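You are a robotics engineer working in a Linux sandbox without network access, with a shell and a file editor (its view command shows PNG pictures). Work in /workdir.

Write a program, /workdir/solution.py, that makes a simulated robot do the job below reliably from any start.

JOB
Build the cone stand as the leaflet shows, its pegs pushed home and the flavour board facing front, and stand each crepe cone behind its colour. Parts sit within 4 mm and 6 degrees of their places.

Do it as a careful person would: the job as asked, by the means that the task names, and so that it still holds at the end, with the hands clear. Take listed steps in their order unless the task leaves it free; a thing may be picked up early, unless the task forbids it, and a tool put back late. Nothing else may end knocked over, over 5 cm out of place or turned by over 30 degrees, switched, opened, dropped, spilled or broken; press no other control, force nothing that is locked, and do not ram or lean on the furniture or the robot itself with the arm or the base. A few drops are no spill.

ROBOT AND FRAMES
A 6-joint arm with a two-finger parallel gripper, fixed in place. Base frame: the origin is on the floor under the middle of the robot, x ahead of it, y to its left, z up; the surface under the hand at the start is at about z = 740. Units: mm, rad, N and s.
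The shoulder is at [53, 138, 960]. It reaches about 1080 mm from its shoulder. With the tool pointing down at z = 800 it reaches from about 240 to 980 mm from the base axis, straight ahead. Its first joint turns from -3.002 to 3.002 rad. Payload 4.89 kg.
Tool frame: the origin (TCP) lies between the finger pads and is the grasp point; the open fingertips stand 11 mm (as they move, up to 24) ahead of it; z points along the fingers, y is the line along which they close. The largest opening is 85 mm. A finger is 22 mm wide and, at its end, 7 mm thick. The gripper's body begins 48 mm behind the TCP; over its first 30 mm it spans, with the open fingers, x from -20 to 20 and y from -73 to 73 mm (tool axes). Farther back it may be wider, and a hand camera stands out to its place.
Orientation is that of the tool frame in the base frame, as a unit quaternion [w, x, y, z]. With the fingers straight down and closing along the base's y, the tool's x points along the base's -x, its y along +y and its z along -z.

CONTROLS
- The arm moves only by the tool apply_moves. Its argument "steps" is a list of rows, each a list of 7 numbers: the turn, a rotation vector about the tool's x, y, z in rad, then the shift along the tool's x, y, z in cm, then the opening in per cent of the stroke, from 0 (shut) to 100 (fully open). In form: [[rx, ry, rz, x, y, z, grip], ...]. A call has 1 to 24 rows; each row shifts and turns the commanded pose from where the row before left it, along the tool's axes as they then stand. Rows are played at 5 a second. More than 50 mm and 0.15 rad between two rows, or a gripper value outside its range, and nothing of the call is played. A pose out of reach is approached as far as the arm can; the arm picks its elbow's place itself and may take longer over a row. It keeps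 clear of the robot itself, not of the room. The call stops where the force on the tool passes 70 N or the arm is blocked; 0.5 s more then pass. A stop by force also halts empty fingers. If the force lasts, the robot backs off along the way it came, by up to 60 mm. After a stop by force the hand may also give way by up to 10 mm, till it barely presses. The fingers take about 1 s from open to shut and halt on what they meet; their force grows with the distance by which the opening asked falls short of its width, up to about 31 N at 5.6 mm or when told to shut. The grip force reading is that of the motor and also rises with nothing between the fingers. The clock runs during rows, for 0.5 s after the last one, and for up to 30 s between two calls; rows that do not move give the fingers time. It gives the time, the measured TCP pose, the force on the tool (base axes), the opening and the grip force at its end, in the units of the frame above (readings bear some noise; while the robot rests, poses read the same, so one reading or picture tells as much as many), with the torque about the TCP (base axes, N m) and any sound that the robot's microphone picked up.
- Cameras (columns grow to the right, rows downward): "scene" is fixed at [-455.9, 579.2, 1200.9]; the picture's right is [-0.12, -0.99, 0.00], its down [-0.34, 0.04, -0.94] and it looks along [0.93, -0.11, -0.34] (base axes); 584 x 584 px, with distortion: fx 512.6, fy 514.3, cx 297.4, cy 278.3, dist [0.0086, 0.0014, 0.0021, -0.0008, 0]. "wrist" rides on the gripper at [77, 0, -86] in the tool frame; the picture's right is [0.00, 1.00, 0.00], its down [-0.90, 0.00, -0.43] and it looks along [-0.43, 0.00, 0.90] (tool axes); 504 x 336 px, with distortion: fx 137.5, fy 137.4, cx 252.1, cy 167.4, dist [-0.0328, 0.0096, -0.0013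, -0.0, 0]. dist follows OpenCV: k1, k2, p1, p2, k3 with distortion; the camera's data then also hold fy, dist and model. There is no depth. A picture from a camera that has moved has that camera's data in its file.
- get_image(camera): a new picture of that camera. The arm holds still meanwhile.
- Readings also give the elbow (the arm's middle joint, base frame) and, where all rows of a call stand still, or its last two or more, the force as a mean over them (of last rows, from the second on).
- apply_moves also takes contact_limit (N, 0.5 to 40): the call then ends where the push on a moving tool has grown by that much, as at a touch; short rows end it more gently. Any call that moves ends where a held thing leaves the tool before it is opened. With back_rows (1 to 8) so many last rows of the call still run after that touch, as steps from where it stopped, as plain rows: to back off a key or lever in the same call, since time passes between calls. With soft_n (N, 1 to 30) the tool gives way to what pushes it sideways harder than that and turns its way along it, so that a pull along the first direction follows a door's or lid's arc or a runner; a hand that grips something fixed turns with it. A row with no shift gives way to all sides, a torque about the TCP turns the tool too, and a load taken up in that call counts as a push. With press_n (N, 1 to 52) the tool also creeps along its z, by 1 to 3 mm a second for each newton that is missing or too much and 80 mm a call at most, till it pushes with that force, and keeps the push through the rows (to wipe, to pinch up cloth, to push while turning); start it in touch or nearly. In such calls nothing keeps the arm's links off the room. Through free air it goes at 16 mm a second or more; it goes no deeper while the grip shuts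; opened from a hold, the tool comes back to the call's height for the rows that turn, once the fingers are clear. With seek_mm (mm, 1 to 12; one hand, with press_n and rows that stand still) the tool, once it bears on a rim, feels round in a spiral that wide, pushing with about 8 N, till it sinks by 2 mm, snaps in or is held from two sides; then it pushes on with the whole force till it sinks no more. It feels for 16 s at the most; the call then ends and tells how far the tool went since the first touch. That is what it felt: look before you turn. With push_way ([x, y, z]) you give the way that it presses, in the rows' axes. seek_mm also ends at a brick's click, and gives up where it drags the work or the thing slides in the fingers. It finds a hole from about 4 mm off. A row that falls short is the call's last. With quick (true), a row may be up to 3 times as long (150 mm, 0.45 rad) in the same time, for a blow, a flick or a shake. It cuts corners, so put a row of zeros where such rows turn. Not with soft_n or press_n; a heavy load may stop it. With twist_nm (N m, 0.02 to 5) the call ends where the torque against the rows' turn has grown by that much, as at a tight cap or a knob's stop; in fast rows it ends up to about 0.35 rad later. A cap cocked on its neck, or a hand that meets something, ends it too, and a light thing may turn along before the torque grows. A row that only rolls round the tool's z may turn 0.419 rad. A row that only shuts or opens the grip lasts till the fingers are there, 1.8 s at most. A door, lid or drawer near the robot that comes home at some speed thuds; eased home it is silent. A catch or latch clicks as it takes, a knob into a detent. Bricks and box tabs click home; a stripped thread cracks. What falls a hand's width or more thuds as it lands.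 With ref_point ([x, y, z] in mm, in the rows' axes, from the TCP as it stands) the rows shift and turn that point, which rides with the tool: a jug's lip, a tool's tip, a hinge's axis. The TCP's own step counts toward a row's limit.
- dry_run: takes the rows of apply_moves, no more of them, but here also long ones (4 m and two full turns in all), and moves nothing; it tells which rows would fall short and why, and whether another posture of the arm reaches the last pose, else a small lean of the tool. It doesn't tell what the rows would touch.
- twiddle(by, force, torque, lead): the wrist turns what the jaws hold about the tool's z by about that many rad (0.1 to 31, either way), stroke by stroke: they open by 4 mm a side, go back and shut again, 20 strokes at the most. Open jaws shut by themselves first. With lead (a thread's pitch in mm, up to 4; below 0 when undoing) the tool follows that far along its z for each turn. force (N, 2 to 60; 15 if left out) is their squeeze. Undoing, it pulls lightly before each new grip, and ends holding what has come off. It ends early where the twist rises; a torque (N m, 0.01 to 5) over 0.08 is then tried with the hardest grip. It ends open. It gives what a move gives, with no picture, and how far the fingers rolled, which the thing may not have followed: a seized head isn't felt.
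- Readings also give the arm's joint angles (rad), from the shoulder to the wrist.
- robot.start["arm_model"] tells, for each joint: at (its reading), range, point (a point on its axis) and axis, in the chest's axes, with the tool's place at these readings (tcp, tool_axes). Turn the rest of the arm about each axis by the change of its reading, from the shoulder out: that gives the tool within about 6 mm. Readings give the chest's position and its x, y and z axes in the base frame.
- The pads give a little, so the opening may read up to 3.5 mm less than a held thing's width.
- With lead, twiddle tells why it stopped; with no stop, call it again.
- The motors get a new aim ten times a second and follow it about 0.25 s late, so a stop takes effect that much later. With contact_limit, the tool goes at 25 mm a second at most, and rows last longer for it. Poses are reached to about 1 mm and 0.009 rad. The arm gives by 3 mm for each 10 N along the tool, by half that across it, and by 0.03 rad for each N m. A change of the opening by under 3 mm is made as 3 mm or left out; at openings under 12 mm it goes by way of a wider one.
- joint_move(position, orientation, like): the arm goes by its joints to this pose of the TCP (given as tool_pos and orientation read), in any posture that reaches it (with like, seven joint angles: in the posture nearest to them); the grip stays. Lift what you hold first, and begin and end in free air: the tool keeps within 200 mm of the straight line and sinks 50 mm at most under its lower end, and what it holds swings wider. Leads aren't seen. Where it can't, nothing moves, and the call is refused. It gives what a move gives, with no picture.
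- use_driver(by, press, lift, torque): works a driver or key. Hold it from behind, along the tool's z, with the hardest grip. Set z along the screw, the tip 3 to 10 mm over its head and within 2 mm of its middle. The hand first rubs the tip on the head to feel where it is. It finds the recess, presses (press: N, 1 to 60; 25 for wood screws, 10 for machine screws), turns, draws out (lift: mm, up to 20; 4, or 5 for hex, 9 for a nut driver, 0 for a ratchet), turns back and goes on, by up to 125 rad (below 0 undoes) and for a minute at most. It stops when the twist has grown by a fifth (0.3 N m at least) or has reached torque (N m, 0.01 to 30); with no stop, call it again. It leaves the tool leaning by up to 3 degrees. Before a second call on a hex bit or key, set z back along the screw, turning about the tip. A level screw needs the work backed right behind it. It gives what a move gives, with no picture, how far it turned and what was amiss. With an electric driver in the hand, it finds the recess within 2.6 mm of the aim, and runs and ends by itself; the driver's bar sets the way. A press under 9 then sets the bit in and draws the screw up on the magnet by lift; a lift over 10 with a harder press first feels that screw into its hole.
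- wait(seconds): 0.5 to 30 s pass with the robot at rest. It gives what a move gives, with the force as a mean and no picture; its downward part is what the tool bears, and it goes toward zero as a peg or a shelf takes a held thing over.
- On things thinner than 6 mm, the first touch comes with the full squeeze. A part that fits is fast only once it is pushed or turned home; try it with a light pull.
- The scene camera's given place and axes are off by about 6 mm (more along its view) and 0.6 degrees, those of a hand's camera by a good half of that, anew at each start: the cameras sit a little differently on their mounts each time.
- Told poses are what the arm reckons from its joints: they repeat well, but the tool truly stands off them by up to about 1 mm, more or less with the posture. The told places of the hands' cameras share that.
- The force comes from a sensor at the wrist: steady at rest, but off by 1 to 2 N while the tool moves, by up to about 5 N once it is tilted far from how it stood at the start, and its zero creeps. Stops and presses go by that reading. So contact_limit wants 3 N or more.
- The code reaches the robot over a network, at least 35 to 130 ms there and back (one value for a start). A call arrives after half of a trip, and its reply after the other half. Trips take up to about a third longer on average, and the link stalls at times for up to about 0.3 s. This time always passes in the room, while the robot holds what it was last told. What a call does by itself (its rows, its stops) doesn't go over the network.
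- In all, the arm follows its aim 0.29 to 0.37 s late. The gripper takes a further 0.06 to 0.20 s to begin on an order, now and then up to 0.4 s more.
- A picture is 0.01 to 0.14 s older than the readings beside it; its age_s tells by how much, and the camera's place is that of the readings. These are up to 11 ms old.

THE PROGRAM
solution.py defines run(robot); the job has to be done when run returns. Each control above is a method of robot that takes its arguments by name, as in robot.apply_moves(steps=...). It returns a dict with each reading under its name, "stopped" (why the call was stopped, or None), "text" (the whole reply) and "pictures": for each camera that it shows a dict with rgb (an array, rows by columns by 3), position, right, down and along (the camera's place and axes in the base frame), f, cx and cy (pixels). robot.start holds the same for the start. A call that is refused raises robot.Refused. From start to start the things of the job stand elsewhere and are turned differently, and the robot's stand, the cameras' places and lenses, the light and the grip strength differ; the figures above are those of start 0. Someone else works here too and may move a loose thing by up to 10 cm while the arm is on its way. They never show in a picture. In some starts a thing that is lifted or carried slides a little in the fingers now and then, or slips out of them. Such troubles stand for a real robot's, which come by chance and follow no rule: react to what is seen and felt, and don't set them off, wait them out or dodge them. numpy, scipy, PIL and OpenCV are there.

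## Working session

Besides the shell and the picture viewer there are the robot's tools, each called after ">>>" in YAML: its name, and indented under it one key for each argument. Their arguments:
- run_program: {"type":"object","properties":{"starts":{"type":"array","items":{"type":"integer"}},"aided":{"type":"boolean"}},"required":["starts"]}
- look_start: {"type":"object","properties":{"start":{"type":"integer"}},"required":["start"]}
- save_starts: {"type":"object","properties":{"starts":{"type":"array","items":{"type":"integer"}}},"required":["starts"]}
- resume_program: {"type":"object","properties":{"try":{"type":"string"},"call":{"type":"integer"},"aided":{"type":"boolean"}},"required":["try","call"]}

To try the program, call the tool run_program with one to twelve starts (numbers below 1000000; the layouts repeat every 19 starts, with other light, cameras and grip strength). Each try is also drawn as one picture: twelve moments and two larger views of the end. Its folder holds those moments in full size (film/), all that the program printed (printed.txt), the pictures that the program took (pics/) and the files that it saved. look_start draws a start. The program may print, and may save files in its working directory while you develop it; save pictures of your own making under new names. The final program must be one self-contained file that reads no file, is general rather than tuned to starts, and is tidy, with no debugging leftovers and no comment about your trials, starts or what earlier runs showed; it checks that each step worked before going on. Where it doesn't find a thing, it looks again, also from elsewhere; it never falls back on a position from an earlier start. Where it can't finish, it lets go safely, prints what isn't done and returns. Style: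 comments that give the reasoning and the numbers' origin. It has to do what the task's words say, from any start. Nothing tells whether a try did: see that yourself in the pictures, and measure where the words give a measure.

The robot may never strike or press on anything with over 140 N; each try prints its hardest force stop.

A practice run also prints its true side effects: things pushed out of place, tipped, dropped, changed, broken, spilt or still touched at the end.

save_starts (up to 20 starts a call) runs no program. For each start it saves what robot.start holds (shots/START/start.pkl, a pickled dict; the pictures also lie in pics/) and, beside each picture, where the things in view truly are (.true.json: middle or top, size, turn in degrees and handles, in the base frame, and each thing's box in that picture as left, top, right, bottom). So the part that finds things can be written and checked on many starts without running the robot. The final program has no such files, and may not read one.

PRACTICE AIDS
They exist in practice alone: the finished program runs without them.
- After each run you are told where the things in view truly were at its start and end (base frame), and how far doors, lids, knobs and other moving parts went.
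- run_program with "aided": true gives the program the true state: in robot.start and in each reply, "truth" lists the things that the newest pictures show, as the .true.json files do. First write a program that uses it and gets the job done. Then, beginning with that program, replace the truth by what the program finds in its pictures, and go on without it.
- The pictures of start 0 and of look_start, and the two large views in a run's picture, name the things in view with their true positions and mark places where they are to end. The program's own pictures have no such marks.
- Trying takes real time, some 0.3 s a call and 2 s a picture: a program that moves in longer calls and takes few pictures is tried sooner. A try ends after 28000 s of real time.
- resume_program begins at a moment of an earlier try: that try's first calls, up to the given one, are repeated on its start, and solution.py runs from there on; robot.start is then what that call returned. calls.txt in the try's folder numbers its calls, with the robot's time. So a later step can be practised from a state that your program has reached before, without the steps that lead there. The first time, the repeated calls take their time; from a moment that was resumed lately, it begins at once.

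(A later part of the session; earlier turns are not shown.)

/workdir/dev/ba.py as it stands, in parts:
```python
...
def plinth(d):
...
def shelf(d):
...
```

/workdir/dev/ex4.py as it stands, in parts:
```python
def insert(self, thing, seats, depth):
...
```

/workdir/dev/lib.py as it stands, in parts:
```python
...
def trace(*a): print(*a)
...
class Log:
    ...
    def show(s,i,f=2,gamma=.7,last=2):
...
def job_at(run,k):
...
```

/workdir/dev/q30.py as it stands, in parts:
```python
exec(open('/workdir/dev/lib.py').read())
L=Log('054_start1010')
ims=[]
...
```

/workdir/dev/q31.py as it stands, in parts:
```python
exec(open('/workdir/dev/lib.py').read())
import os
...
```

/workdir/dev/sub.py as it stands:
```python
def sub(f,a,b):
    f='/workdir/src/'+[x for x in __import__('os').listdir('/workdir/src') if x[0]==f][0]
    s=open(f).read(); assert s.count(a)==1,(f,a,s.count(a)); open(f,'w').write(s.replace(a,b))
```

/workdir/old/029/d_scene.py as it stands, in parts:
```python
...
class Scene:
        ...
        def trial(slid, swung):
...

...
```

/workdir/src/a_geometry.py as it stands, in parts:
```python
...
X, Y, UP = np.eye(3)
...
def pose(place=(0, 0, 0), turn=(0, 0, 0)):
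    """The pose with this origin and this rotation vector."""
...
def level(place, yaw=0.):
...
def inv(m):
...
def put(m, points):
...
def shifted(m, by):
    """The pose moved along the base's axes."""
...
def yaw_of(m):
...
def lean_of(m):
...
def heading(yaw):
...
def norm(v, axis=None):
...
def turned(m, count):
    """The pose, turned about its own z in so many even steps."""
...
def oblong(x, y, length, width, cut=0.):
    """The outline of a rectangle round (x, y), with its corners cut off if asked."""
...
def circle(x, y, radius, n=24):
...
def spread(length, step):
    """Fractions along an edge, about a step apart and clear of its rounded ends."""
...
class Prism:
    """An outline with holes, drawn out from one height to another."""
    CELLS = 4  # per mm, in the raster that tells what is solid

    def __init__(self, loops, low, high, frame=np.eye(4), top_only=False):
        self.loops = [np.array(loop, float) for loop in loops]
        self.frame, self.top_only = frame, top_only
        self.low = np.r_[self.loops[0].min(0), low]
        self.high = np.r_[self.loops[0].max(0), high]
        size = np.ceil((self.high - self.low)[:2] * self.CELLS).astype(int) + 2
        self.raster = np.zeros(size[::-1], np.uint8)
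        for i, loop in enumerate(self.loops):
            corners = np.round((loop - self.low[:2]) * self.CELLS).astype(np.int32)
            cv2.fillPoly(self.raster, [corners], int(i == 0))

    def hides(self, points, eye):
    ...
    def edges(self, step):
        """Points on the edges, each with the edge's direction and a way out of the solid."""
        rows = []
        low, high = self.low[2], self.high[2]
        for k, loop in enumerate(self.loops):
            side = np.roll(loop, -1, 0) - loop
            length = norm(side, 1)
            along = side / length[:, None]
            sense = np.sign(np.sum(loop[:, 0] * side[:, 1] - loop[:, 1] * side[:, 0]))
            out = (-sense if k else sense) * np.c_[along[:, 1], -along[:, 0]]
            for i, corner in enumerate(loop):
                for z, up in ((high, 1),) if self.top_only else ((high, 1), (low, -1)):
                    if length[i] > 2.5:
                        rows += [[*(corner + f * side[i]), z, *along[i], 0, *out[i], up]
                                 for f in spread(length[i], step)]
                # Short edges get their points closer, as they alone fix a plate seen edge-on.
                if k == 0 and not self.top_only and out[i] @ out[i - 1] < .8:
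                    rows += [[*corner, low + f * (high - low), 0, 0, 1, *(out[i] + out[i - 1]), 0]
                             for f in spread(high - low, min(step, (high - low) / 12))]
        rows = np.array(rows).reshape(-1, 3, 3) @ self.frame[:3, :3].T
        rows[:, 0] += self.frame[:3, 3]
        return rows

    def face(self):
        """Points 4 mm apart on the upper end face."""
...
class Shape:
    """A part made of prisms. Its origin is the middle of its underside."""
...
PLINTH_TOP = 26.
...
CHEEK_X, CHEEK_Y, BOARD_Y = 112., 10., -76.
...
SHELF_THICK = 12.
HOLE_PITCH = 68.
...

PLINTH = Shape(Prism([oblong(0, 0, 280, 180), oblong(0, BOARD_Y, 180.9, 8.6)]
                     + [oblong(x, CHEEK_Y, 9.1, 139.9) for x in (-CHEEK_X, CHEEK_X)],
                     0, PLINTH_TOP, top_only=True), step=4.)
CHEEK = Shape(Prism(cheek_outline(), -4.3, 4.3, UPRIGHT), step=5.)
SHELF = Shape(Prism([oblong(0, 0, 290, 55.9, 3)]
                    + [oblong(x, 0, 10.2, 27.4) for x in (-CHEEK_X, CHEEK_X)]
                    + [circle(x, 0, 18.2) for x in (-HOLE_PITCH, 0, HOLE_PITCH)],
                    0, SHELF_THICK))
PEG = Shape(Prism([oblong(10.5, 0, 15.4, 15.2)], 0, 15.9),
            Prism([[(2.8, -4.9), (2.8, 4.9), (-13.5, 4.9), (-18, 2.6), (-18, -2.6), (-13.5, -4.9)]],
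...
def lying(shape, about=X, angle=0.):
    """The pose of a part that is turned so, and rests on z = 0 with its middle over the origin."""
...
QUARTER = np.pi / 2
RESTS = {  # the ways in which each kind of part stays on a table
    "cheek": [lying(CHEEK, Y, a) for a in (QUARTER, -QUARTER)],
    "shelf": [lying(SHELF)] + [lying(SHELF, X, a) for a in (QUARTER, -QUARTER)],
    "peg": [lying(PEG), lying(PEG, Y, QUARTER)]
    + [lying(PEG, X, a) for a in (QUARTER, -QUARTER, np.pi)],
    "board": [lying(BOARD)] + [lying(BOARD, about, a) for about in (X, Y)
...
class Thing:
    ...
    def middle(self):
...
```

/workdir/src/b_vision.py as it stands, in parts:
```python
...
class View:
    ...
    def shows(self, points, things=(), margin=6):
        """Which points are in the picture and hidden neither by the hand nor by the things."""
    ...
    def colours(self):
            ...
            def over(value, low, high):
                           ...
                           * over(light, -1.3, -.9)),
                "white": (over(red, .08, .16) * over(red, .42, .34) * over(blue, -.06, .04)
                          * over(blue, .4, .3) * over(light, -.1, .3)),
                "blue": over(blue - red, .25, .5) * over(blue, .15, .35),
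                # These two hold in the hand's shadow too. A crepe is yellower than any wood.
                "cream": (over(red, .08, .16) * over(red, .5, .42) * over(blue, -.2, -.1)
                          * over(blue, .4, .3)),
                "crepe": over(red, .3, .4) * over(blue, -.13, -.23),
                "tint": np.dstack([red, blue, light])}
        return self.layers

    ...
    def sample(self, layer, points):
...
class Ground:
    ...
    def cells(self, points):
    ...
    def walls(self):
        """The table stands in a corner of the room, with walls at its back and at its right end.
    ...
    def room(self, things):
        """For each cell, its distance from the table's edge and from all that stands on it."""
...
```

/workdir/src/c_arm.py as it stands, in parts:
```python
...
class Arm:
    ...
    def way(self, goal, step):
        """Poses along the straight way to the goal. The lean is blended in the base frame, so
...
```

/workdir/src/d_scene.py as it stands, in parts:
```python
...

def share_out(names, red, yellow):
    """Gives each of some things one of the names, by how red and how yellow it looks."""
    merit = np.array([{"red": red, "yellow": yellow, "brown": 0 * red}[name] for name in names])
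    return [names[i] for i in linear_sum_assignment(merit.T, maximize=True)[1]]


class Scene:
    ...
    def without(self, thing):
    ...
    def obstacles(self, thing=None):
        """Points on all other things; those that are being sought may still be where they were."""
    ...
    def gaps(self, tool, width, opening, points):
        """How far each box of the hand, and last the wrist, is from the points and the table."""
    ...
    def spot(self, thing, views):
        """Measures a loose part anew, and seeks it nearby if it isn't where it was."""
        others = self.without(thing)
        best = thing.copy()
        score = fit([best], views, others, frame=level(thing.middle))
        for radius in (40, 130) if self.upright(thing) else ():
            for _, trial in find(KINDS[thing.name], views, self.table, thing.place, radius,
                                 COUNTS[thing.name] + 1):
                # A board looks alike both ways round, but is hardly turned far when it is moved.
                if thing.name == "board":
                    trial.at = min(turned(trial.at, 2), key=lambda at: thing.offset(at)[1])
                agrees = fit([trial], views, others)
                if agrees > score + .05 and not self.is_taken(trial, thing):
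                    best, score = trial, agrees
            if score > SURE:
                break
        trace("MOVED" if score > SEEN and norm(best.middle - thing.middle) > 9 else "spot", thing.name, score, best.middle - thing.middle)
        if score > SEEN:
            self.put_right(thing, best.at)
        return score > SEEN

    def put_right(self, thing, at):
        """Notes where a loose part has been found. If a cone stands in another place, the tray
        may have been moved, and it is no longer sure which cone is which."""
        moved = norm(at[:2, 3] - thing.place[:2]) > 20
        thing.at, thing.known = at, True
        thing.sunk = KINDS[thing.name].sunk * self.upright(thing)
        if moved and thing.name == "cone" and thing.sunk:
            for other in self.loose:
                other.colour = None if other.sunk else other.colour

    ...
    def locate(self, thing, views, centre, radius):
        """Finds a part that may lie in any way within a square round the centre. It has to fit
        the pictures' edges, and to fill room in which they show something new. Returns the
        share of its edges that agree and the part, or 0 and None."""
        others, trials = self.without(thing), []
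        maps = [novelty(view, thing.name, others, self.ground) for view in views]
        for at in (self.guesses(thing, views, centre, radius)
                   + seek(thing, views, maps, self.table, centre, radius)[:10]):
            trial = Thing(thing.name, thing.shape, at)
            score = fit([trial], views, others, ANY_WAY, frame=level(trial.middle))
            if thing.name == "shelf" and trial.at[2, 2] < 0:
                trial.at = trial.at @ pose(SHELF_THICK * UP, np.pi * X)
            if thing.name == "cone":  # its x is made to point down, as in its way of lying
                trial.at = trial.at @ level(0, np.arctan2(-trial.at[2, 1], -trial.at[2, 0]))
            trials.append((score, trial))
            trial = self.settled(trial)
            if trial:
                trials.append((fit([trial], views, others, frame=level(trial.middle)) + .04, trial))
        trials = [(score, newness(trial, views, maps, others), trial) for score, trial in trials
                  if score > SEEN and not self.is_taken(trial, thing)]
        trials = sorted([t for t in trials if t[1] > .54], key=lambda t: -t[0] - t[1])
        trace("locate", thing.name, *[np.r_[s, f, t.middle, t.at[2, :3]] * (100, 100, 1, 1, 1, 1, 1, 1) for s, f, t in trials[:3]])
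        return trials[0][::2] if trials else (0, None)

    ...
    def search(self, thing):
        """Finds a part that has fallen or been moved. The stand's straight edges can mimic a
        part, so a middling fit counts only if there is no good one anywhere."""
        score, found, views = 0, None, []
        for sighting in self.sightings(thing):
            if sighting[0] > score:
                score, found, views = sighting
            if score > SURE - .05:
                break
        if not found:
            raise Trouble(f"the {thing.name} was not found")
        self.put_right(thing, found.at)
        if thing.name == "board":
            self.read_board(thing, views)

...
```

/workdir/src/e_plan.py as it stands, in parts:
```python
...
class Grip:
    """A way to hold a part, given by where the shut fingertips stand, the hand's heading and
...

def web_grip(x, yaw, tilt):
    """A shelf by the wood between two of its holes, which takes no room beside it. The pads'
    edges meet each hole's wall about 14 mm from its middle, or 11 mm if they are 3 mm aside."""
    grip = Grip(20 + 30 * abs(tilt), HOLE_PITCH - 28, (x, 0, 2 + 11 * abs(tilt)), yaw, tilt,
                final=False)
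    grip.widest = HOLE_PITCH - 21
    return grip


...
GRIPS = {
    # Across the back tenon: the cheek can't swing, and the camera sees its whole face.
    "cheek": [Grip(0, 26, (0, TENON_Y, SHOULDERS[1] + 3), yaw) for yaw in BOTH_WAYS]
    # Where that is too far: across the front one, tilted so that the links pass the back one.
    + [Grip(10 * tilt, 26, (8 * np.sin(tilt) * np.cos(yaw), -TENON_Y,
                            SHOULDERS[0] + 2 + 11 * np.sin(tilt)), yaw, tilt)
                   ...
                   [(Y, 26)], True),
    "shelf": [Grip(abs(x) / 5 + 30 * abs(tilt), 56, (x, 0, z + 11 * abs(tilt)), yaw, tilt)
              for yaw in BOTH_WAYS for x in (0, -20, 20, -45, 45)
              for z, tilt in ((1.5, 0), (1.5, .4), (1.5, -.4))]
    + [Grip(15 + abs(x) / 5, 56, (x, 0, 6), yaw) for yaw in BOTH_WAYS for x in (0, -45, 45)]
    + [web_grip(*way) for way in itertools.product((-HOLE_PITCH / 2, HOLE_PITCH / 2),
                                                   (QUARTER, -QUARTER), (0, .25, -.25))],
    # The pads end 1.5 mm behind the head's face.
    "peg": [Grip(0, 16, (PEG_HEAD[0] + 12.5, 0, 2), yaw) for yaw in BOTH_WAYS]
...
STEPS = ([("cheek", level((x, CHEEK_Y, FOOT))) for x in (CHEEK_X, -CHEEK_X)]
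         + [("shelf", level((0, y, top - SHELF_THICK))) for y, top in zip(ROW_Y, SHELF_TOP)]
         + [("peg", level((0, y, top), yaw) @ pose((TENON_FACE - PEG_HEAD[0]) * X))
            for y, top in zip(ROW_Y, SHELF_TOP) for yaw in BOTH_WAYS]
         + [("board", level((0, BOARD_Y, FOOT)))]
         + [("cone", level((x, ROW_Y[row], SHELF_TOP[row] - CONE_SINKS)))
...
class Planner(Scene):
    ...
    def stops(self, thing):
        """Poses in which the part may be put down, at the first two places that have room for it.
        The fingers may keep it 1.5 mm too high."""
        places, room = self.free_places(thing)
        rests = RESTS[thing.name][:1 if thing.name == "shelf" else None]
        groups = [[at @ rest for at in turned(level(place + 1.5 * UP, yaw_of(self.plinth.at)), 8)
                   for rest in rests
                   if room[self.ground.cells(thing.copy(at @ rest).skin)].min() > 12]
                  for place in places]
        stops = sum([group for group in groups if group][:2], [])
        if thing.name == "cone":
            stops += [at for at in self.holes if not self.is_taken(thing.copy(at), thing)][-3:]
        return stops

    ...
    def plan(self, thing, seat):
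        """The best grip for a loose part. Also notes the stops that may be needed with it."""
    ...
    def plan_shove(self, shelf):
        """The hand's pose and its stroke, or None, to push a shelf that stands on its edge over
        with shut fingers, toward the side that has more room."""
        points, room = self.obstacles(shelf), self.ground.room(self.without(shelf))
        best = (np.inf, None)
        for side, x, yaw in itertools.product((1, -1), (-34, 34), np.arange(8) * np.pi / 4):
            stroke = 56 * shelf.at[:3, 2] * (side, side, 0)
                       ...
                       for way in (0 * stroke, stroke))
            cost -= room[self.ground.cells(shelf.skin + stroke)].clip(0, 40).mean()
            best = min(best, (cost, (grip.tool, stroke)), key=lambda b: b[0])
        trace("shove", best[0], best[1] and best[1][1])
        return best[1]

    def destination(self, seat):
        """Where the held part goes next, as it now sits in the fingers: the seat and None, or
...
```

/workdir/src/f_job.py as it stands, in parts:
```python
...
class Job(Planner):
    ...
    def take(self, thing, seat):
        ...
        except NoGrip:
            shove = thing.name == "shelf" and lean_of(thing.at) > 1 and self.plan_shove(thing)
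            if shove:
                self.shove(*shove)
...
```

```bash
cd /workdir && cat > dev/e55.py <<'EOF'
import sys; sys.path.insert(0,'/workdir/dev')
from sub import sub
sub('a','''    """An outline with holes, drawn out from one height to another."""
    CELLS = 4  # per mm, in the raster that tells what is solid

    def __init__(self, loops, low, high, frame=np.eye(4), top_only=False):
        self.loops = [np.array(loop, float) for loop in loops]
        self.frame, self.top_only = frame, top_only
''','''    """An outline with holes, drawn out from one height to another. The lower face may have
    loops of its own: others where holes taper, or none where its edges don't show."""
    CELLS = 4  # per mm, in the raster that tells what is solid

    def __init__(self, loops, low, high, frame=np.eye(4), under=None):
        self.loops = [np.array(loop, float) for loop in loops]
        self.frame, self.under = frame, self.loops if under is None else under
''')
sub('a','''        for i, loop in enumerate(self.loops):
            corners''','''        for i, loop in enumerate(self.under or self.loops):
            corners''')
sub('a','''        for k, loop in enumerate(self.loops):
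            side = np.roll(loop, -1, 0) - loop
            length = norm(side, 1)
            along = side / length[:, None]
            sense = np.sign(np.sum(loop[:, 0] * side[:, 1] - loop[:, 1] * side[:, 0]))
            out = (-sense if k else sense) * np.c_[along[:, 1], -along[:, 0]]
            for i, corner in enumerate(loop):
                for z, up in ((high, 1),) if self.top_only else ((high, 1), (low, -1)):
                    if length[i] > 2.5:
                        rows += [[*(corner + f * side[i]), z, *along[i], 0, *out[i], up]
                                 for f in spread(length[i], step)]
                # Short edges get their points closer, as they alone fix a plate seen edge-on.
                if k == 0 and not self.top_only and out[i] @ out[i - 1] < .8:
''','''        for z, up, k, loop in ([(high, 1, *each) for each in enumerate(self.loops)]
                               + [(low, -1, *each) for each in enumerate(self.under)]):
            side = np.roll(loop, -1, 0) - loop
            length = norm(side, 1)
            along = side / length[:, None]
            sense = np.sign(np.sum(loop[:, 0] * side[:, 1] - loop[:, 1] * side[:, 0]))
            out = (-sense if k else sense) * np.c_[along[:, 1], -along[:, 0]]
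            for i, corner in enumerate(loop):
                if length[i] > 2.5:
                    rows += [[*(corner + f * side[i]), z, *along[i], 0, *out[i], up]
                             for f in spread(length[i], step)]
                # Short edges get their points closer, as they alone fix a plate seen edge-on.
                if k == 0 and up < 0 and out[i] @ out[i - 1] < .8:
''')
sub('a','''PLINTH = Shape(Prism(''','''def shelf_outline(radius):
    """A shelf's outline, its two slots, and its three holes with the radius of one face."""
    return ([oblong(0, 0, 290, 55.9, 3)] + [oblong(x, 0, 10.2, 27.4) for x in (-CHEEK_X, CHEEK_X)]
            + [circle(x, 0, radius) for x in (-HOLE_PITCH, 0, HOLE_PITCH)])


PLINTH = Shape(Prism(''')
sub('a','0, PLINTH_TOP, top_only=True), step=4.)','0, PLINTH_TOP, under=[]), step=4.)')
sub('a','''SHELF = Shape(Prism([oblong(0, 0, 290, 55.9, 3)]
                    + [oblong(x, 0, 10.2, 27.4) for x in (-CHEEK_X, CHEEK_X)]
                    + [circle(x, 0, 18.2) for x in (-HOLE_PITCH, 0, HOLE_PITCH)],
                    0, SHELF_THICK))
''','''SHELF = Shape(Prism(shelf_outline(18.2), 0, SHELF_THICK, under=shelf_outline(15.7)))
''')
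sub('a','''    "shelf": [lying(SHELF)] + [lying(SHELF, X, a) for a in (QUARTER, -QUARTER)],
''','''    "shelf": [lying(SHELF, X, a) for a in (0, np.pi, QUARTER, -QUARTER)],
''')
sub('b','''                "tint": np.dstack([red, blue, light])}''','''                "tint": np.dstack([red, blue, light]), "rgb": self.rgb}''')
sub('d','''def share_out(''','''def taper_vote(views, shelf, others):
    """Above 0 if a shelf lies at this pose, below 0 if turned over. Its holes taper, so a ring
    between their two sizes is wood on the underside only: even in a blurred picture, its colour
    is at most a quarter of the way to the hole's there, and at least half of it on top."""
    vote = 0.
    for view, x, (z, sense) in itertools.product(views, (-HOLE_PITCH, 0, HOLE_PITCH),
                                                 ((SHELF_THICK, 1), (0, -1))):
        eye = put(inv(shelf), view.eye) - (x, 0, z)
        if sense * eye[2] > norm(eye) / 2:
            rings = put(shelf, [np.c_[circle(x, 0, r), np.full(24, z)] for r in (13, 17, 21)])
            hole, between, wood = view.sample("rgb", rings)[:, view.shows(rings[1], others)]
            vote += sense * (norm(between - wood, 1) - .37 * norm(hole - wood, 1)).sum()
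    return vote


def share_out(''')
sub('d','''            self.put_right(thing, best.at)
''','''            self.put_right(thing, best.at, views)
''')
sub('d','''        self.put_right(thing, found.at)
''','''        self.put_right(thing, found.at, views)
''')
sub('d','''    def put_right(self, thing, at):
        """Notes where a loose part has been found. If a cone stands in another place, the tray
        may have been moved, and it is no longer sure which cone is which."""
''','''    def put_right(self, thing, at, views):
        """Notes where a loose part has been found. A shelf whose faces don't show is taken not
        to have turned over. If a cone stands in another place, the tray may have been moved,
        and it is no longer sure which cone is which."""
        if thing.name == "shelf":
            at = max(at, at @ RESTS["shelf"][1], key=lambda at: (
                taper_vote(views, at, self.without(thing)), at[:3, 2] @ thing.at[:3, 2]))
            trace("FLIPPED" if at[:3, 2] @ thing.at[:3, 2] < -.5 else "face", taper_vote(views, at, self.without(thing)), at[2, 2])
''')
sub('d','''            if thing.name == "shelf" and trial.at[2, 2] < 0:
                trial.at = trial.at @ pose(SHELF_THICK * UP, np.pi * X)
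''','')
sub('e','''def web_grip(x, yaw, tilt):
    """A shelf by the wood between two of its holes, which takes no room beside it. The pads'
    edges meet each hole's wall about 14 mm from its middle, or 11 mm if they are 3 mm aside."""
    grip = Grip(20 + 30 * abs(tilt), HOLE_PITCH - 28, (x, 0, 2 + 11 * abs(tilt)), yaw, tilt,
                final=False)
    grip.widest = HOLE_PITCH - 21
    return grip
''','''def web_grip(rest, x, yaw, tilt):
    """A shelf by the wood between two of its holes, which takes no room beside it and, with the
    hand tilted, serves to give it a quarter turn. A tilted finger enters corner first, and is
    kept in its hole's middle. The pads' edges meet the tapering wall 11 to 15 mm from there."""
    tips = (x, 0, 2 + 11 * abs(np.sin(tilt))) + 10 * tilt * heading(yaw)
    grip = Grip(20 + 30 * abs(tilt), HOLE_PITCH - 30, tips, yaw, tilt, rest, final=False)
    grip.opening, grip.widest = HOLE_PITCH - 14, HOLE_PITCH - 21
    return grip
''')
sub('e','''    "shelf": [Grip(abs(x) / 5 + 30 * abs(tilt), 56, (x, 0, z + 11 * abs(tilt)), yaw, tilt)
              for yaw in BOTH_WAYS for x in (0, -20, 20, -45, 45)
              for z, tilt in ((1.5, 0), (1.5, .4), (1.5, -.4))]
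    + [Grip(15 + abs(x) / 5, 56, (x, 0, 6), yaw) for yaw in BOTH_WAYS for x in (0, -45, 45)]
    + [web_grip(*way) for way in itertools.product((-HOLE_PITCH / 2, HOLE_PITCH / 2),
                                                   (QUARTER, -QUARTER), (0, .25, -.25))],
''','''    # Across its width or between its holes, and from either face.
    "shelf": [Grip(cost + abs(x) / 5, 56, (x, 0, z), yaw, tilt, rest)
              for rest in RESTS["shelf"][:2] for yaw in BOTH_WAYS for x in (0, -20, 20, -45, 45)
              for cost, z, tilt in ((0, 1.5, 0), (12, 5.9, .4), (12, 5.9, -.4), (15, 6, 0))]
    + [web_grip(*way) for way in itertools.product(
        RESTS["shelf"][:2], (-HOLE_PITCH / 2, HOLE_PITCH / 2), (QUARTER, -QUARTER),
        (0, .25, -.25, QUARTER / 2, -QUARTER / 2))],
''')
sub('e','''        rests = RESTS[thing.name][:1 if thing.name == "shelf" else None]
        groups = [[at @ rest for at in turned(level(place + 1.5 * UP, yaw_of(self.plinth.at)), 8)
                   for rest in rests
''','''        groups = [[at @ rest for at in turned(level(place + 1.5 * UP, yaw_of(self.plinth.at)), 8)
                   for rest in RESTS[thing.name]
''')
sub('e','''        with shut fingers, toward the side that has more room."""''','''        with shut fingers: onto its underside, unless there is far more room the other way."""''')
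sub('e','''            cost -= room[self.ground.cells(shelf.skin + stroke)].clip(0, 40).mean()
''','''            cost += 12 * side - room[self.ground.cells(shelf.skin + stroke)].clip(0, 40).mean()
''')
sub('f','''            shove = thing.name == "shelf" and lean_of(thing.at) > 1 and self.plan_shove(thing)
''','''            shove = thing.name == "shelf" and abs(thing.at[2, 2]) < .55 and self.plan_shove(thing)
''')
EOF
python3 dev/e55.py && grep -n "top_only" src/*.py; grep -n "== point" runs/054_start1010/trace.txt | head -4; sed -n '100,108p;140,146p' runs/054_start1010/calls.txt; cat > dev/q32.py <<'EOF'
exec(open('/workdir/dev/lib.py').read())
print(np.round(RESTS['shelf'][1],2), len(GRIPS['shelf']))
job,L,vi=job_at('054_start1010',1); job.arm.walls=job.ground.walls()
th=[t for t in job.loose if not t.known][0]; print(th.middle, th.at[2,:3])
th.at=th.at@RESTS['shelf'][1] if th.at[2,2]>0 else th.at; th.at=shifted(th.at,(746-th.middle[2])*UP); th.known=True
seat=STEPS[2][1]
for k in range(4):
    t0=time.time(); g=job.plan(th,seat); print('grip',g.width,g.cost,'tool z',(th.at@g.tool)[:3,2],(th.at@g.tool)[:3,3],job.gaps(th.at@g.tool,g.width,g.opening,job.obstacles(th)),time.time()-t0)
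    job.loose.remove(th); job.held,job.grip,job.hold=th,g,inv(g.tool)
    s,stop=job.destination(seat); job.held=None; job.loose.append(th)
    if s is not None: print('seat'); break
    print('stop',put(stop,SHELF.middle),stop[:3,2],(stop@g.tool)[:3,2],job.gaps(stop@g.tool,g.width,g.opening,job.obstacles(th))); th.at=shifted(stop,-1.5*UP)
EOF
python3 dev/q32.py
```

```text
1:== point 0 shelf call 104 t 209.00
16:== point 1 shelf call 142 t 321.90
27:== point 2 shelf call 167 t 406.90
53:== point 3 shelf call 219 t 556.70
100 201.8 s get_image
101 205.4 s apply_moves
102 205.4 s get_image
103 209.0 s apply_moves
104 209.0 s get_image
105 214.7 s apply_moves
106 217.8 s apply_moves
107 217.8 s get_image
108 221.4 s apply_moves
140 318.2 s apply_moves
141 320.0 s apply_moves
142 321.9 s apply_moves
143 323.5 s apply_moves
144 328.8 s apply_moves
145 328.8 s get_image
146 332.4 s apply_moves
[[ 1.    0.    0.    0.  ]
 [ 0.   -1.   -0.    0.05]
 [ 0.    0.   -1.   12.  ]
 [ 0.    0.    0.    1.  ]] 120
[287.5  357.66 746.5 ] [-0. -0.  1.]
plan shelf 1131.495262054973 43.56194490192345 [ 0.71  0.   -0.7 ] 12
grip 38.0 43.56194490192345 tool z [-0.53 -0.47 -0.7 ] [271.41 388.73 766.02] [ 1.99  5.85 23.76 35.71  5.78 22.36 21.25 55.3  15.19] 1.3514740467071533
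stop [137.5  662.5  769.41] [-0.66  0.75  0.  ] [-0.47  0.53 -0.71] [13.77 17.66 34.21 34.45 42.02 66.43 99.   15.92 55.91]
plan shelf 1121.348741466327 43.56194490192345 [ 0.71 -0.   -0.71] 12
grip 38.0 43.56194490192345 tool z [ 0.47 -0.53 -0.71] [ 98.74 655.17 776.28] [ 12.27  16.16  34.19  46.21  55.4   80.82  51.82  99.   145.43] 0.8467233180999756
stop [137.5  662.5  769.41] [-0.66  0.75  0.  ] [ 0.47 -0.53 -0.71] [ 13.77  17.66  35.69  47.71  56.9   82.32  53.32  99.   146.93]
plan shelf 1121.348741466327 43.56194490192345 [ 0.71 -0.   -0.71] 12
grip 38.0 43.56194490192345 tool z [ 0.47 -0.53 -0.71] [ 98.74 655.17 776.28] [ 12.27  16.16  34.19  46.21  55.4   80.82  51.82  99.   145.43] 0.8667514324188232
stop [137.5  662.5  769.41] [-0.66  0.75  0.  ] [ 0.47 -0.53 -0.71] [ 13.77  17.66  35.69  47.71  56.9   82.32  53.32  99.   146.93]
plan shelf 1121.348741466327 43.56194490192345 [ 0.71 -0.   -0.71] 12
grip 38.0 43.56194490192345 tool z [ 0.47 -0.53 -0.71] [ 98.74 655.17 776.28] [ 12.27  16.16  34.19  46.21  55.4   80.82  51.82  99.   145.43] 0.8574230670928955
stop [137.5  662.5  769.41] [-0.66  0.75  0.  ] [ 0.47 -0.53 -0.71] [ 13.77  17.66  35.69  47.71  56.9   82.32  53.32  99.   146.93]
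```

```bash
cd /workdir && ls && wc -l src/*.py && cat build.sh final.sh && cat dev/sub.py && cat dev/q32.py
```

```text
build.sh
dev
final.sh
old
pics
runs
shots
solution.py
src
start0
v
   401 src/a_geometry.py
   544 src/b_vision.py
   167 src/c_arm.py
   467 src/d_scene.py
   292 src/e_plan.py
   522 src/f_job.py
  2393 total
#!/bin/sh
# build.sh [dev files...]: concatenates the sources into solution.py
cd /workdir && cat src/*.py "$@" > solution.py && python3 -m py_compile solution.py && rm -rf __pycache__ && wc -l solution.py
#!/bin/sh
# builds the final program: the sources without their trace lines
cd /workdir && cat src/*.py | grep -v -E '^\s*trace\(|# trace$' > solution.py && python3 -m py_compile solution.py && rm -rf __pycache__ && wc -l solution.py
grep -n trace solution.py; awk 'length>100{print FNR": "$0}' solution.py; python3 -m pyflakes solution.py 2>/dev/null
def sub(f,a,b):
    f='/workdir/src/'+[x for x in __import__('os').listdir('/workdir/src') if x[0]==f][0]
    s=open(f).read(); assert s.count(a)==1,(f,a,s.count(a)); open(f,'w').write(s.replace(a,b))
exec(open('/workdir/dev/lib.py').read())
print(np.round(RESTS['shelf'][1],2), len(GRIPS['shelf']))
job,L,vi=job_at('054_start1010',1); job.arm.walls=job.ground.walls()
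th=[t for t in job.loose if not t.known][0]; print(th.middle, th.at[2,:3])
th.at=th.at@RESTS['shelf'][1] if th.at[2,2]>0 else th.at; th.at=shifted(th.at,(746-th.middle[2])*UP); th.known=True
seat=STEPS[2][1]
for k in range(4):
    t0=time.time(); g=job.plan(th,seat); print('grip',g.width,g.cost,'tool z',(th.at@g.tool)[:3,2],(th.at@g.tool)[:3,3],job.gaps(th.at@g.tool,g.width,g.opening,job.obstacles(th)),time.time()-t0)
    job.loose.remove(th); job.held,job.grip,job.hold=th,g,inv(g.tool)
    s,stop=job.destination(seat); job.held=None; job.loose.append(th)
    if s is not None: print('seat'); break
    print('stop',put(stop,SHELF.middle),stop[:3,2],(stop@g.tool)[:3,2],job.gaps(stop@g.tool,g.width,g.opening,job.obstacles(th))); th.at=shifted(stop,-1.5*UP)
```

```bash
cd /workdir && cat src/e_plan.py
```

```text
# ------------------------------------------------------------------------- grips and places

class Grip:
    """A way to hold a part, given by where the shut fingertips stand, the hand's heading and
    its tilt, all in the part's frame, or on the table when the part lies there in a rest.
    Only a final grip serves to put the part in its seat."""

    def __init__(self, cost, width, tips, yaw, tilt=0., rest=np.eye(4), final=True):
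        self.cost, self.width, self.final = cost, width, final
        self.opening, self.shut, self.widest = width + 14, 0., width + 2.5
        self.tool = inv(rest) @ down(tips, yaw, tilt) @ pose((0, 0, -tip_reach(width)))
        self.pads = pose(12 * UP)  # the point of the tool about which the part swings

    def passes(self, shape):
        """Whether the open fingers clear the part itself, even if they are 2 mm off."""
        fingers = hand_boxes(self.opening - 4, self.opening)
        return box_gaps(fingers, self.tool, shape.skin, -np.inf).min() > 1

    def askew(self):
        """Rough forms of the grip, to fetch a part from a tight place: out of line with its
        faces, which then take up to 6 mm more room, off their middle, or less deep."""
        for about_x, about_z, shift in itertools.product((0, .35, -.35), (0, .35, -.35),
                                                         (0 * X, 6 * X, -6 * X, -4 * UP)):
            grip, turn = copy.copy(self), (about_x, 0, about_z)
            grip.tool = self.tool @ self.pads @ pose(shift, turn) @ inv(self.pads)
            grip.cost, grip.final = self.cost + 30 * norm(turn) + norm(shift), False
            grip.opening += 10 * norm(turn)
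            grip.widest += 12 * norm(turn)
            yield grip


def cone_grip(depth, tilt):
    """A grip by the rim, with the fingertips so far past it. A crepe breaks under the 20 N
    that the jaws give from about a millimetre under a thing's width, so they close only to
    where they touch. The pads stand a little nearer at their tips than at their roots: deep
    between them, a cone that begins to slide wedges itself."""
    ahead = np.array([np.sin(tilt), 0, -np.cos(tilt)])
    grip = Grip(12 * abs(tilt) + (42 - depth) ** 2 / 20, 50,
                (CONE.RIM - 5) * UP + (depth - 5) * ahead, 0, tilt)
    grip.opening, grip.shut = 59., np.interp(depth, (24, 40), (49, 48.7))
    grip.pads = pose((tip_reach(50) - depth + 5) * UP)
    return grip


def head_grip(yaw, tilt, aside):
    """A peg's head lengthwise, with one finger 1 mm over the shank, which is 8 mm high and
    10 mm wide. It serves to fetch a peg that lies alongside something tall."""
    grip = Grip(12 + abs(aside) / 2, 16, (10.5, 0, 9 + 5 * abs(np.sin(tilt))), yaw, tilt,
                final=False)
    grip.tool = grip.tool @ pose(aside * X)
    return grip


def web_grip(rest, x, yaw, tilt):
    """A shelf by the wood between two of its holes, which takes no room beside it and, with the
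    hand tilted, serves to give it a quarter turn. A tilted finger enters corner first, and is
    kept in its hole's middle. The pads' edges meet the tapering wall 11 to 15 mm from there."""
    tips = (x, 0, 2 + 11 * abs(np.sin(tilt))) + 10 * tilt * heading(yaw)
    grip = Grip(20 + 30 * abs(tilt), HOLE_PITCH - 30, tips, yaw, tilt, rest, final=False)
    grip.opening, grip.widest = HOLE_PITCH - 14, HOLE_PITCH - 21
    return grip


def rescue_grips(name, points, lines, final, rests=slice(None)):
    """Grips over these points of a part that lies in one of its rests, along those of the lines
    (axis, width) that are level then. Taken with the hand tilted one way and put down with it
    tilted the other way, the part makes a quarter turn."""
    shape, grips = KINDS[name].shape, []
    for rest, point, (axis, width) in itertools.product(RESTS[name][rests], points, lines):
        line, (x, y, z) = rest[:3, :3] @ axis, put(rest, point)
        for side, tilt, clear in itertools.product((QUARTER, -QUARTER),
                                                   (0, .35, -.35, .7, -.7, .87, -.87), (1., 3.5)):
            # A tilted finger, 22 mm wide, comes nearest to the table with one corner.
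            tips = (x, y, max(z - 14, 0) + clear + 11 * abs(np.sin(tilt)))
            grip = Grip(8 + 4 * clear, width, tips, np.arctan2(line[1], line[0]) + side, tilt,
                        rest, final)
            if abs(line[2]) < .1 and grip.passes(shape):
                grips.append(grip)
    return grips


BOTH_WAYS = (0., np.pi)
GRIPS = {
    # Across the back tenon: the cheek can't swing, and the camera sees its whole face.
    "cheek": [Grip(0, 26, (0, TENON_Y, SHOULDERS[1] + 3), yaw) for yaw in BOTH_WAYS]
    # Where that is too far: across the front one, tilted so that the links pass the back one.
    + [Grip(10 * tilt, 26, (8 * np.sin(tilt) * np.cos(yaw), -TENON_Y,
                            SHOULDERS[0] + 2 + 11 * np.sin(tilt)), yaw, tilt)
       for yaw in BOTH_WAYS for tilt in (.55, .7)]
    + rescue_grips("cheek", [(0, TENON_Y, SHOULDERS[1] + 14), (0, -TENON_Y, SHOULDERS[0] + 14)],
                   [(Y, 26)], True),
    # Across its width or between its holes, and from either face.
    "shelf": [Grip(cost + abs(x) / 5, 56, (x, 0, z), yaw, tilt, rest)
              for rest in RESTS["shelf"][:2] for yaw in BOTH_WAYS for x in (0, -20, 20, -45, 45)
              for cost, z, tilt in ((0, 1.5, 0), (12, 5.9, .4), (12, 5.9, -.4), (15, 6, 0))]
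    + [web_grip(*way) for way in itertools.product(
        RESTS["shelf"][:2], (-HOLE_PITCH / 2, HOLE_PITCH / 2), (QUARTER, -QUARTER),
        (0, .25, -.25, QUARTER / 2, -QUARTER / 2))],
    # The pads end 1.5 mm behind the head's face.
    "peg": [Grip(0, 16, (PEG_HEAD[0] + 12.5, 0, 2), yaw) for yaw in BOTH_WAYS]
    + rescue_grips("peg", [(10.5, 0, 8)], [(Y, 16), (UP, 17)], False)
    + [head_grip(*way) for way in itertools.product((QUARTER, -QUARTER),
                                                    (0, .2, -.2, .35, -.35, .55, -.55), (0, 6, -6))]
    # End to end only where it lies on its side or back: else a finger rides up the shank's tip.
    + rescue_grips("peg", [(0, 0, 5)], [(X, 37)], False, slice(2, None)),
    # By its upper 16 mm only, as the fingers' links have little room in front of the shelf.
    "board": [Grip(abs(x - 25) / 5, 8, (-x * np.cos(yaw), 0, BOARD_HEIGHT - 16), yaw)
              for yaw in BOTH_WAYS for x in (25, 0, 45, -25)]
    + rescue_grips("board", [(x, 0, BOARD_HEIGHT / 2) for x in (-70, 0, 70)],
                   [(UP, BOARD_HEIGHT), (Y, 8)], False),
    # Far and fallen cones need a tilted hand.
    "cone": [cone_grip(depth, tilt) for depth in (42, 34, 24)
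             for tilt in (*np.arange(-7, 8) * .125, -1.35, 1.35)]}
# How far a part rises straight up: out of its holder, and a cone also over the other cones.
LIFTS = {"cheek": 40, "shelf": 30, "peg": 30, "board": 30, "cone": 145}

FOOT = PLINTH_TOP - GROOVE_DEPTH  # the height at which the cheeks and the board stand
ROW_Y = (CHEEK_Y - TENON_Y, CHEEK_Y + TENON_Y)  # front and back
SHELF_TOP = [FOOT + z + SHELF_THICK for z in SHOULDERS]
CONE_SINKS = 76.5  # the cone is as wide as its hole this far over its tip
TENON_FACE = CHEEK_X + 4.5
LEAN = .2 * X  # of the board as it is put in: the hand has no room in front of the shelf otherwise
LEDGE = level((0, ROW_Y[0] - 21, SHELF_TOP[0]))  # a place for the board, in front of the holes

# The leaflet's steps: a kind of part and its seat, which is a pose in the plinth's frame.
STEPS = ([("cheek", level((x, CHEEK_Y, FOOT))) for x in (CHEEK_X, -CHEEK_X)]
         + [("shelf", level((0, y, top - SHELF_THICK))) for y, top in zip(ROW_Y, SHELF_TOP)]
         + [("peg", level((0, y, top), yaw) @ pose((TENON_FACE - PEG_HEAD[0]) * X))
            for y, top in zip(ROW_Y, SHELF_TOP) for yaw in BOTH_WAYS]
         + [("board", level((0, BOARD_Y, FOOT)))]
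         + [("cone", level((x, ROW_Y[row], SHELF_TOP[row] - CONE_SINKS)))
            for row in (1, 0) for x in (0, -HOLE_PITCH, HOLE_PITCH)])


# --------------------------------------------------------------------------------- planning

class Planner(Scene):
    """Chooses grips, and stops on the way for parts that must be turned over first."""
    # Gaps for the hand's boxes and the wrist: those that are wished for, and the least. The
    # boxes of the slanting links have empty corners.
    WISHED = np.array([4, 6, 7, 7, 10, 15, 15, 15, 30])
    LEAST = np.array([0, -1, -2.5, -2.5, -1, 0, 0, 0, 0])
    REGRIP = 70.  # the cost of putting a part down and taking it anew

    def __init__(self, robot):
        super().__init__(robot)
        self.layovers = []  # stops for the part in hand, each with the cost from there on
        self.failures = []  # tool poses at which a part could not be taken

    def hindrance(self, tool, grip, opening, rise, points):
        """A cost for gripping or letting go at this tool pose: more, the closer things stand,
        the more the hand is tilted, the nearer its last joint is to its limit, and the more
        often a grip has failed there. One failure may be chance."""
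        arm = self.arm
        if tool[2, 2] > -.55 or not all(arm.can_reach(shifted(tool, z * UP)) for z in (0, rise)):
            return np.inf
        gaps = self.gaps(tool, grip.width, opening, points)
        if (gaps < self.LEAST).any():
            return np.inf
        failures = sum(norm(at[:3, 3] - tool[:3, 3]) < 8 and norm(at[:3, :3] - tool[:3, :3]) < .2
                       for at in self.failures)
        return (((self.WISHED - gaps).clip(0) ** 2 / self.WISHED).sum() + 15 * (1 + tool[2, 2])
                + 4 * max(0., abs(arm.posture(tool)[1]) - 2.5) + 40 * max(failures - 1, 0))

    def easiest(self, thing, at, grip, points, taking=False, tool=None):
        """Of the poses that are alike to this one, the least hindered for a grip, with its cost.
        The tool's pose in the part's frame is that of the grip unless it is given."""
        poses = thing.alike(at)
        rise = LIFTS[thing.name] if taking else 100 if thing.name == "cone" else 45
        costs = [self.hindrance(m @ (grip.tool if tool is None else tool), grip,
                                grip.opening if taking else grip.width + 6, rise, points)
                 for m in poses]
        return min(costs), poses[np.argmin(costs)]

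    def at_seat(self, thing, seat, grip, points, tool=None):
        """The cost of letting go at the seat, and the best of the seats that are alike."""
        def easiest(at):
            return self.easiest(thing, self.plinth.at @ at, grip, points, tool=tool)

        if not grip.final:
            return np.inf, seat
        if thing.name == "board":
            return max(easiest(LEDGE)[0], easiest(seat @ pose(13.5 * UP, LEAN))[0]), seat
        cost, at = easiest(seat)
        return cost, inv(self.plinth.at) @ at

    def free_places(self, thing):
        """Roomy places well within reach and near the part, the best first, and the map."""
        ground = self.ground
        room = ground.room(self.without(thing))
        merit = (np.minimum(room, 150) - abs(norm(ground.grid[..., :2], 2) - 560) / 4
                 - norm(ground.grid - thing.middle, 2) / 15 - 999 * (room < 30))
        places = []
        for _ in range(20):
            places.append(ground.grid[np.unravel_index(merit.argmax(), merit.shape)])
            merit[norm(ground.grid - places[-1], 2) < 80] = -np.inf
        return places, room

    def stops(self, thing):
        """Poses in which the part may be put down, at the first two places that have room for it.
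        The fingers may keep it 1.5 mm too high."""
        places, room = self.free_places(thing)
        groups = [[at @ rest for at in turned(level(place + 1.5 * UP, yaw_of(self.plinth.at)), 8)
                   for rest in RESTS[thing.name]
                   if room[self.ground.cells(thing.copy(at @ rest).skin)].min() > 12]
                  for place in places]
        stops = sum([group for group in groups if group][:2], [])
        if thing.name == "cone":
            stops += [at for at in self.holes if not self.is_taken(thing.copy(at), thing)][-3:]
        return stops

    def detours(self, thing, seat, points):
        """The stops, each with the least cost from there to the seat by up to three more grips,
        and for each grip the least cost that is left once the part is held with it."""
        grips, stops = GRIPS[thing.name], self.stops(thing)
        own = np.array([grip.cost for grip in grips])
        direct = np.array([self.at_seat(thing, seat, grip, points)[0] for grip in grips])
        there = np.zeros((len(stops), len(grips)))
        for i, at in enumerate(stops):
            near = points[norm(points - at[:3, 3], 1) < 480]
            there[i] = [self.easiest(thing, at, grip, near, True)[0] for grip in grips]
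        left = direct
        for _ in range(3):
            # A stop from which no way is known is the last resort.
            further = self.REGRIP + (there + own + left).min(1, initial=999)
            left = np.minimum(direct, (there + further[:, None]).min(0, initial=np.inf))
        return list(zip(further, stops)), left

    def plan(self, thing, seat):
        """The best grip for a loose part. Also notes the stops that may be needed with it."""
        points, grips = self.obstacles(thing), GRIPS[thing.name]
        self.layovers = []

        def cheapest(grips, left):
            best = (np.inf, None, None)
            for i in np.argsort([grip.cost for grip in grips], kind="stable"):
                if grips[i].cost < best[0]:
                    cost, at = self.easiest(thing, thing.at, grips[i], points, True)
                    cost += grips[i].cost
                    if cost < best[0]:
                        best = min(best, (cost + left(i), at, grips[i]), key=lambda b: b[0])
            return best

        cost, at, grip = cheapest(grips, lambda i: self.at_seat(thing, seat, grips[i], points)[0])
        if cost > self.REGRIP:
            self.layovers, left = self.detours(thing, seat, points)
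            cost, at, grip = cheapest(grips, lambda i: left[i])
        if not grip and thing.name != "cone":
            rough = [other for grip in grips for other in grip.askew() if other.passes(thing.shape)]
            cost, at, grip = cheapest(rough, lambda i: 0)
        trace("plan", thing.name, cost, grip and grip.cost, grip and (at @ grip.tool)[2, :3], len(self.layovers))
        if not grip:
            thing.known = False  # it may lie otherwise than it seemed to
            raise NoGrip(f"no grip on the {thing.name} is within reach")
        thing.at = at
        return grip

    def plan_shove(self, shelf):
        """The hand's pose and its stroke, or None, to push a shelf that stands on its edge over
        with shut fingers: onto its underside, unless there is far more room the other way."""
        points, room = self.obstacles(shelf), self.ground.room(self.without(shelf))
        best = (np.inf, None)
        for side, x, yaw in itertools.product((1, -1), (-34, 34), np.arange(8) * np.pi / 4):
            stroke = 56 * shelf.at[:3, 2] * (side, side, 0)
            grip = Grip(0, 0, shelf.middle + x * shelf.at[:3, 0] + 16 * UP - .45 * stroke, yaw)
            cost = sum(self.hindrance(shifted(grip.tool, way), grip, 0, 50, points)
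                       for way in (0 * stroke, stroke))
            cost += 12 * side - room[self.ground.cells(shelf.skin + stroke)].clip(0, 40).mean()
            best = min(best, (cost, (grip.tool, stroke)), key=lambda b: b[0])
        trace("shove", best[0], best[1] and best[1][1])
        return best[1]

    def destination(self, seat):
        """Where the held part goes next, as it now sits in the fingers: the seat and None, or
        None and a stop."""
        thing, tool, points = self.held, inv(self.hold), self.obstacles()
        cost, seat = self.at_seat(thing, seat, self.grip, points, tool)
        if cost == np.inf and not self.layovers:
            self.layovers = self.detours(thing, seat, points)[0]
        best = (cost, seat, None)
        for further, stop in self.layovers:
            cost, at = self.easiest(thing, stop, self.grip, points, tool=tool)
            best = min(best, (further + cost, None, at), key=lambda b: b[0])
        return best[1:] if best[0] < np.inf else (None, self.as_it_hangs())

    def as_it_hangs(self):
        """A pose on the bare table for the held part, without turning it."""
        thing = self.held.copy(self.arm.at @ self.hold)
        lowest = min(thing.skin[:, 2].min(), put(self.arm.at, hand_points(85))[:, 2].min())
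        return shifted(thing.at, self.free_places(thing)[0][0] - (*thing.middle[:2], lowest))
```

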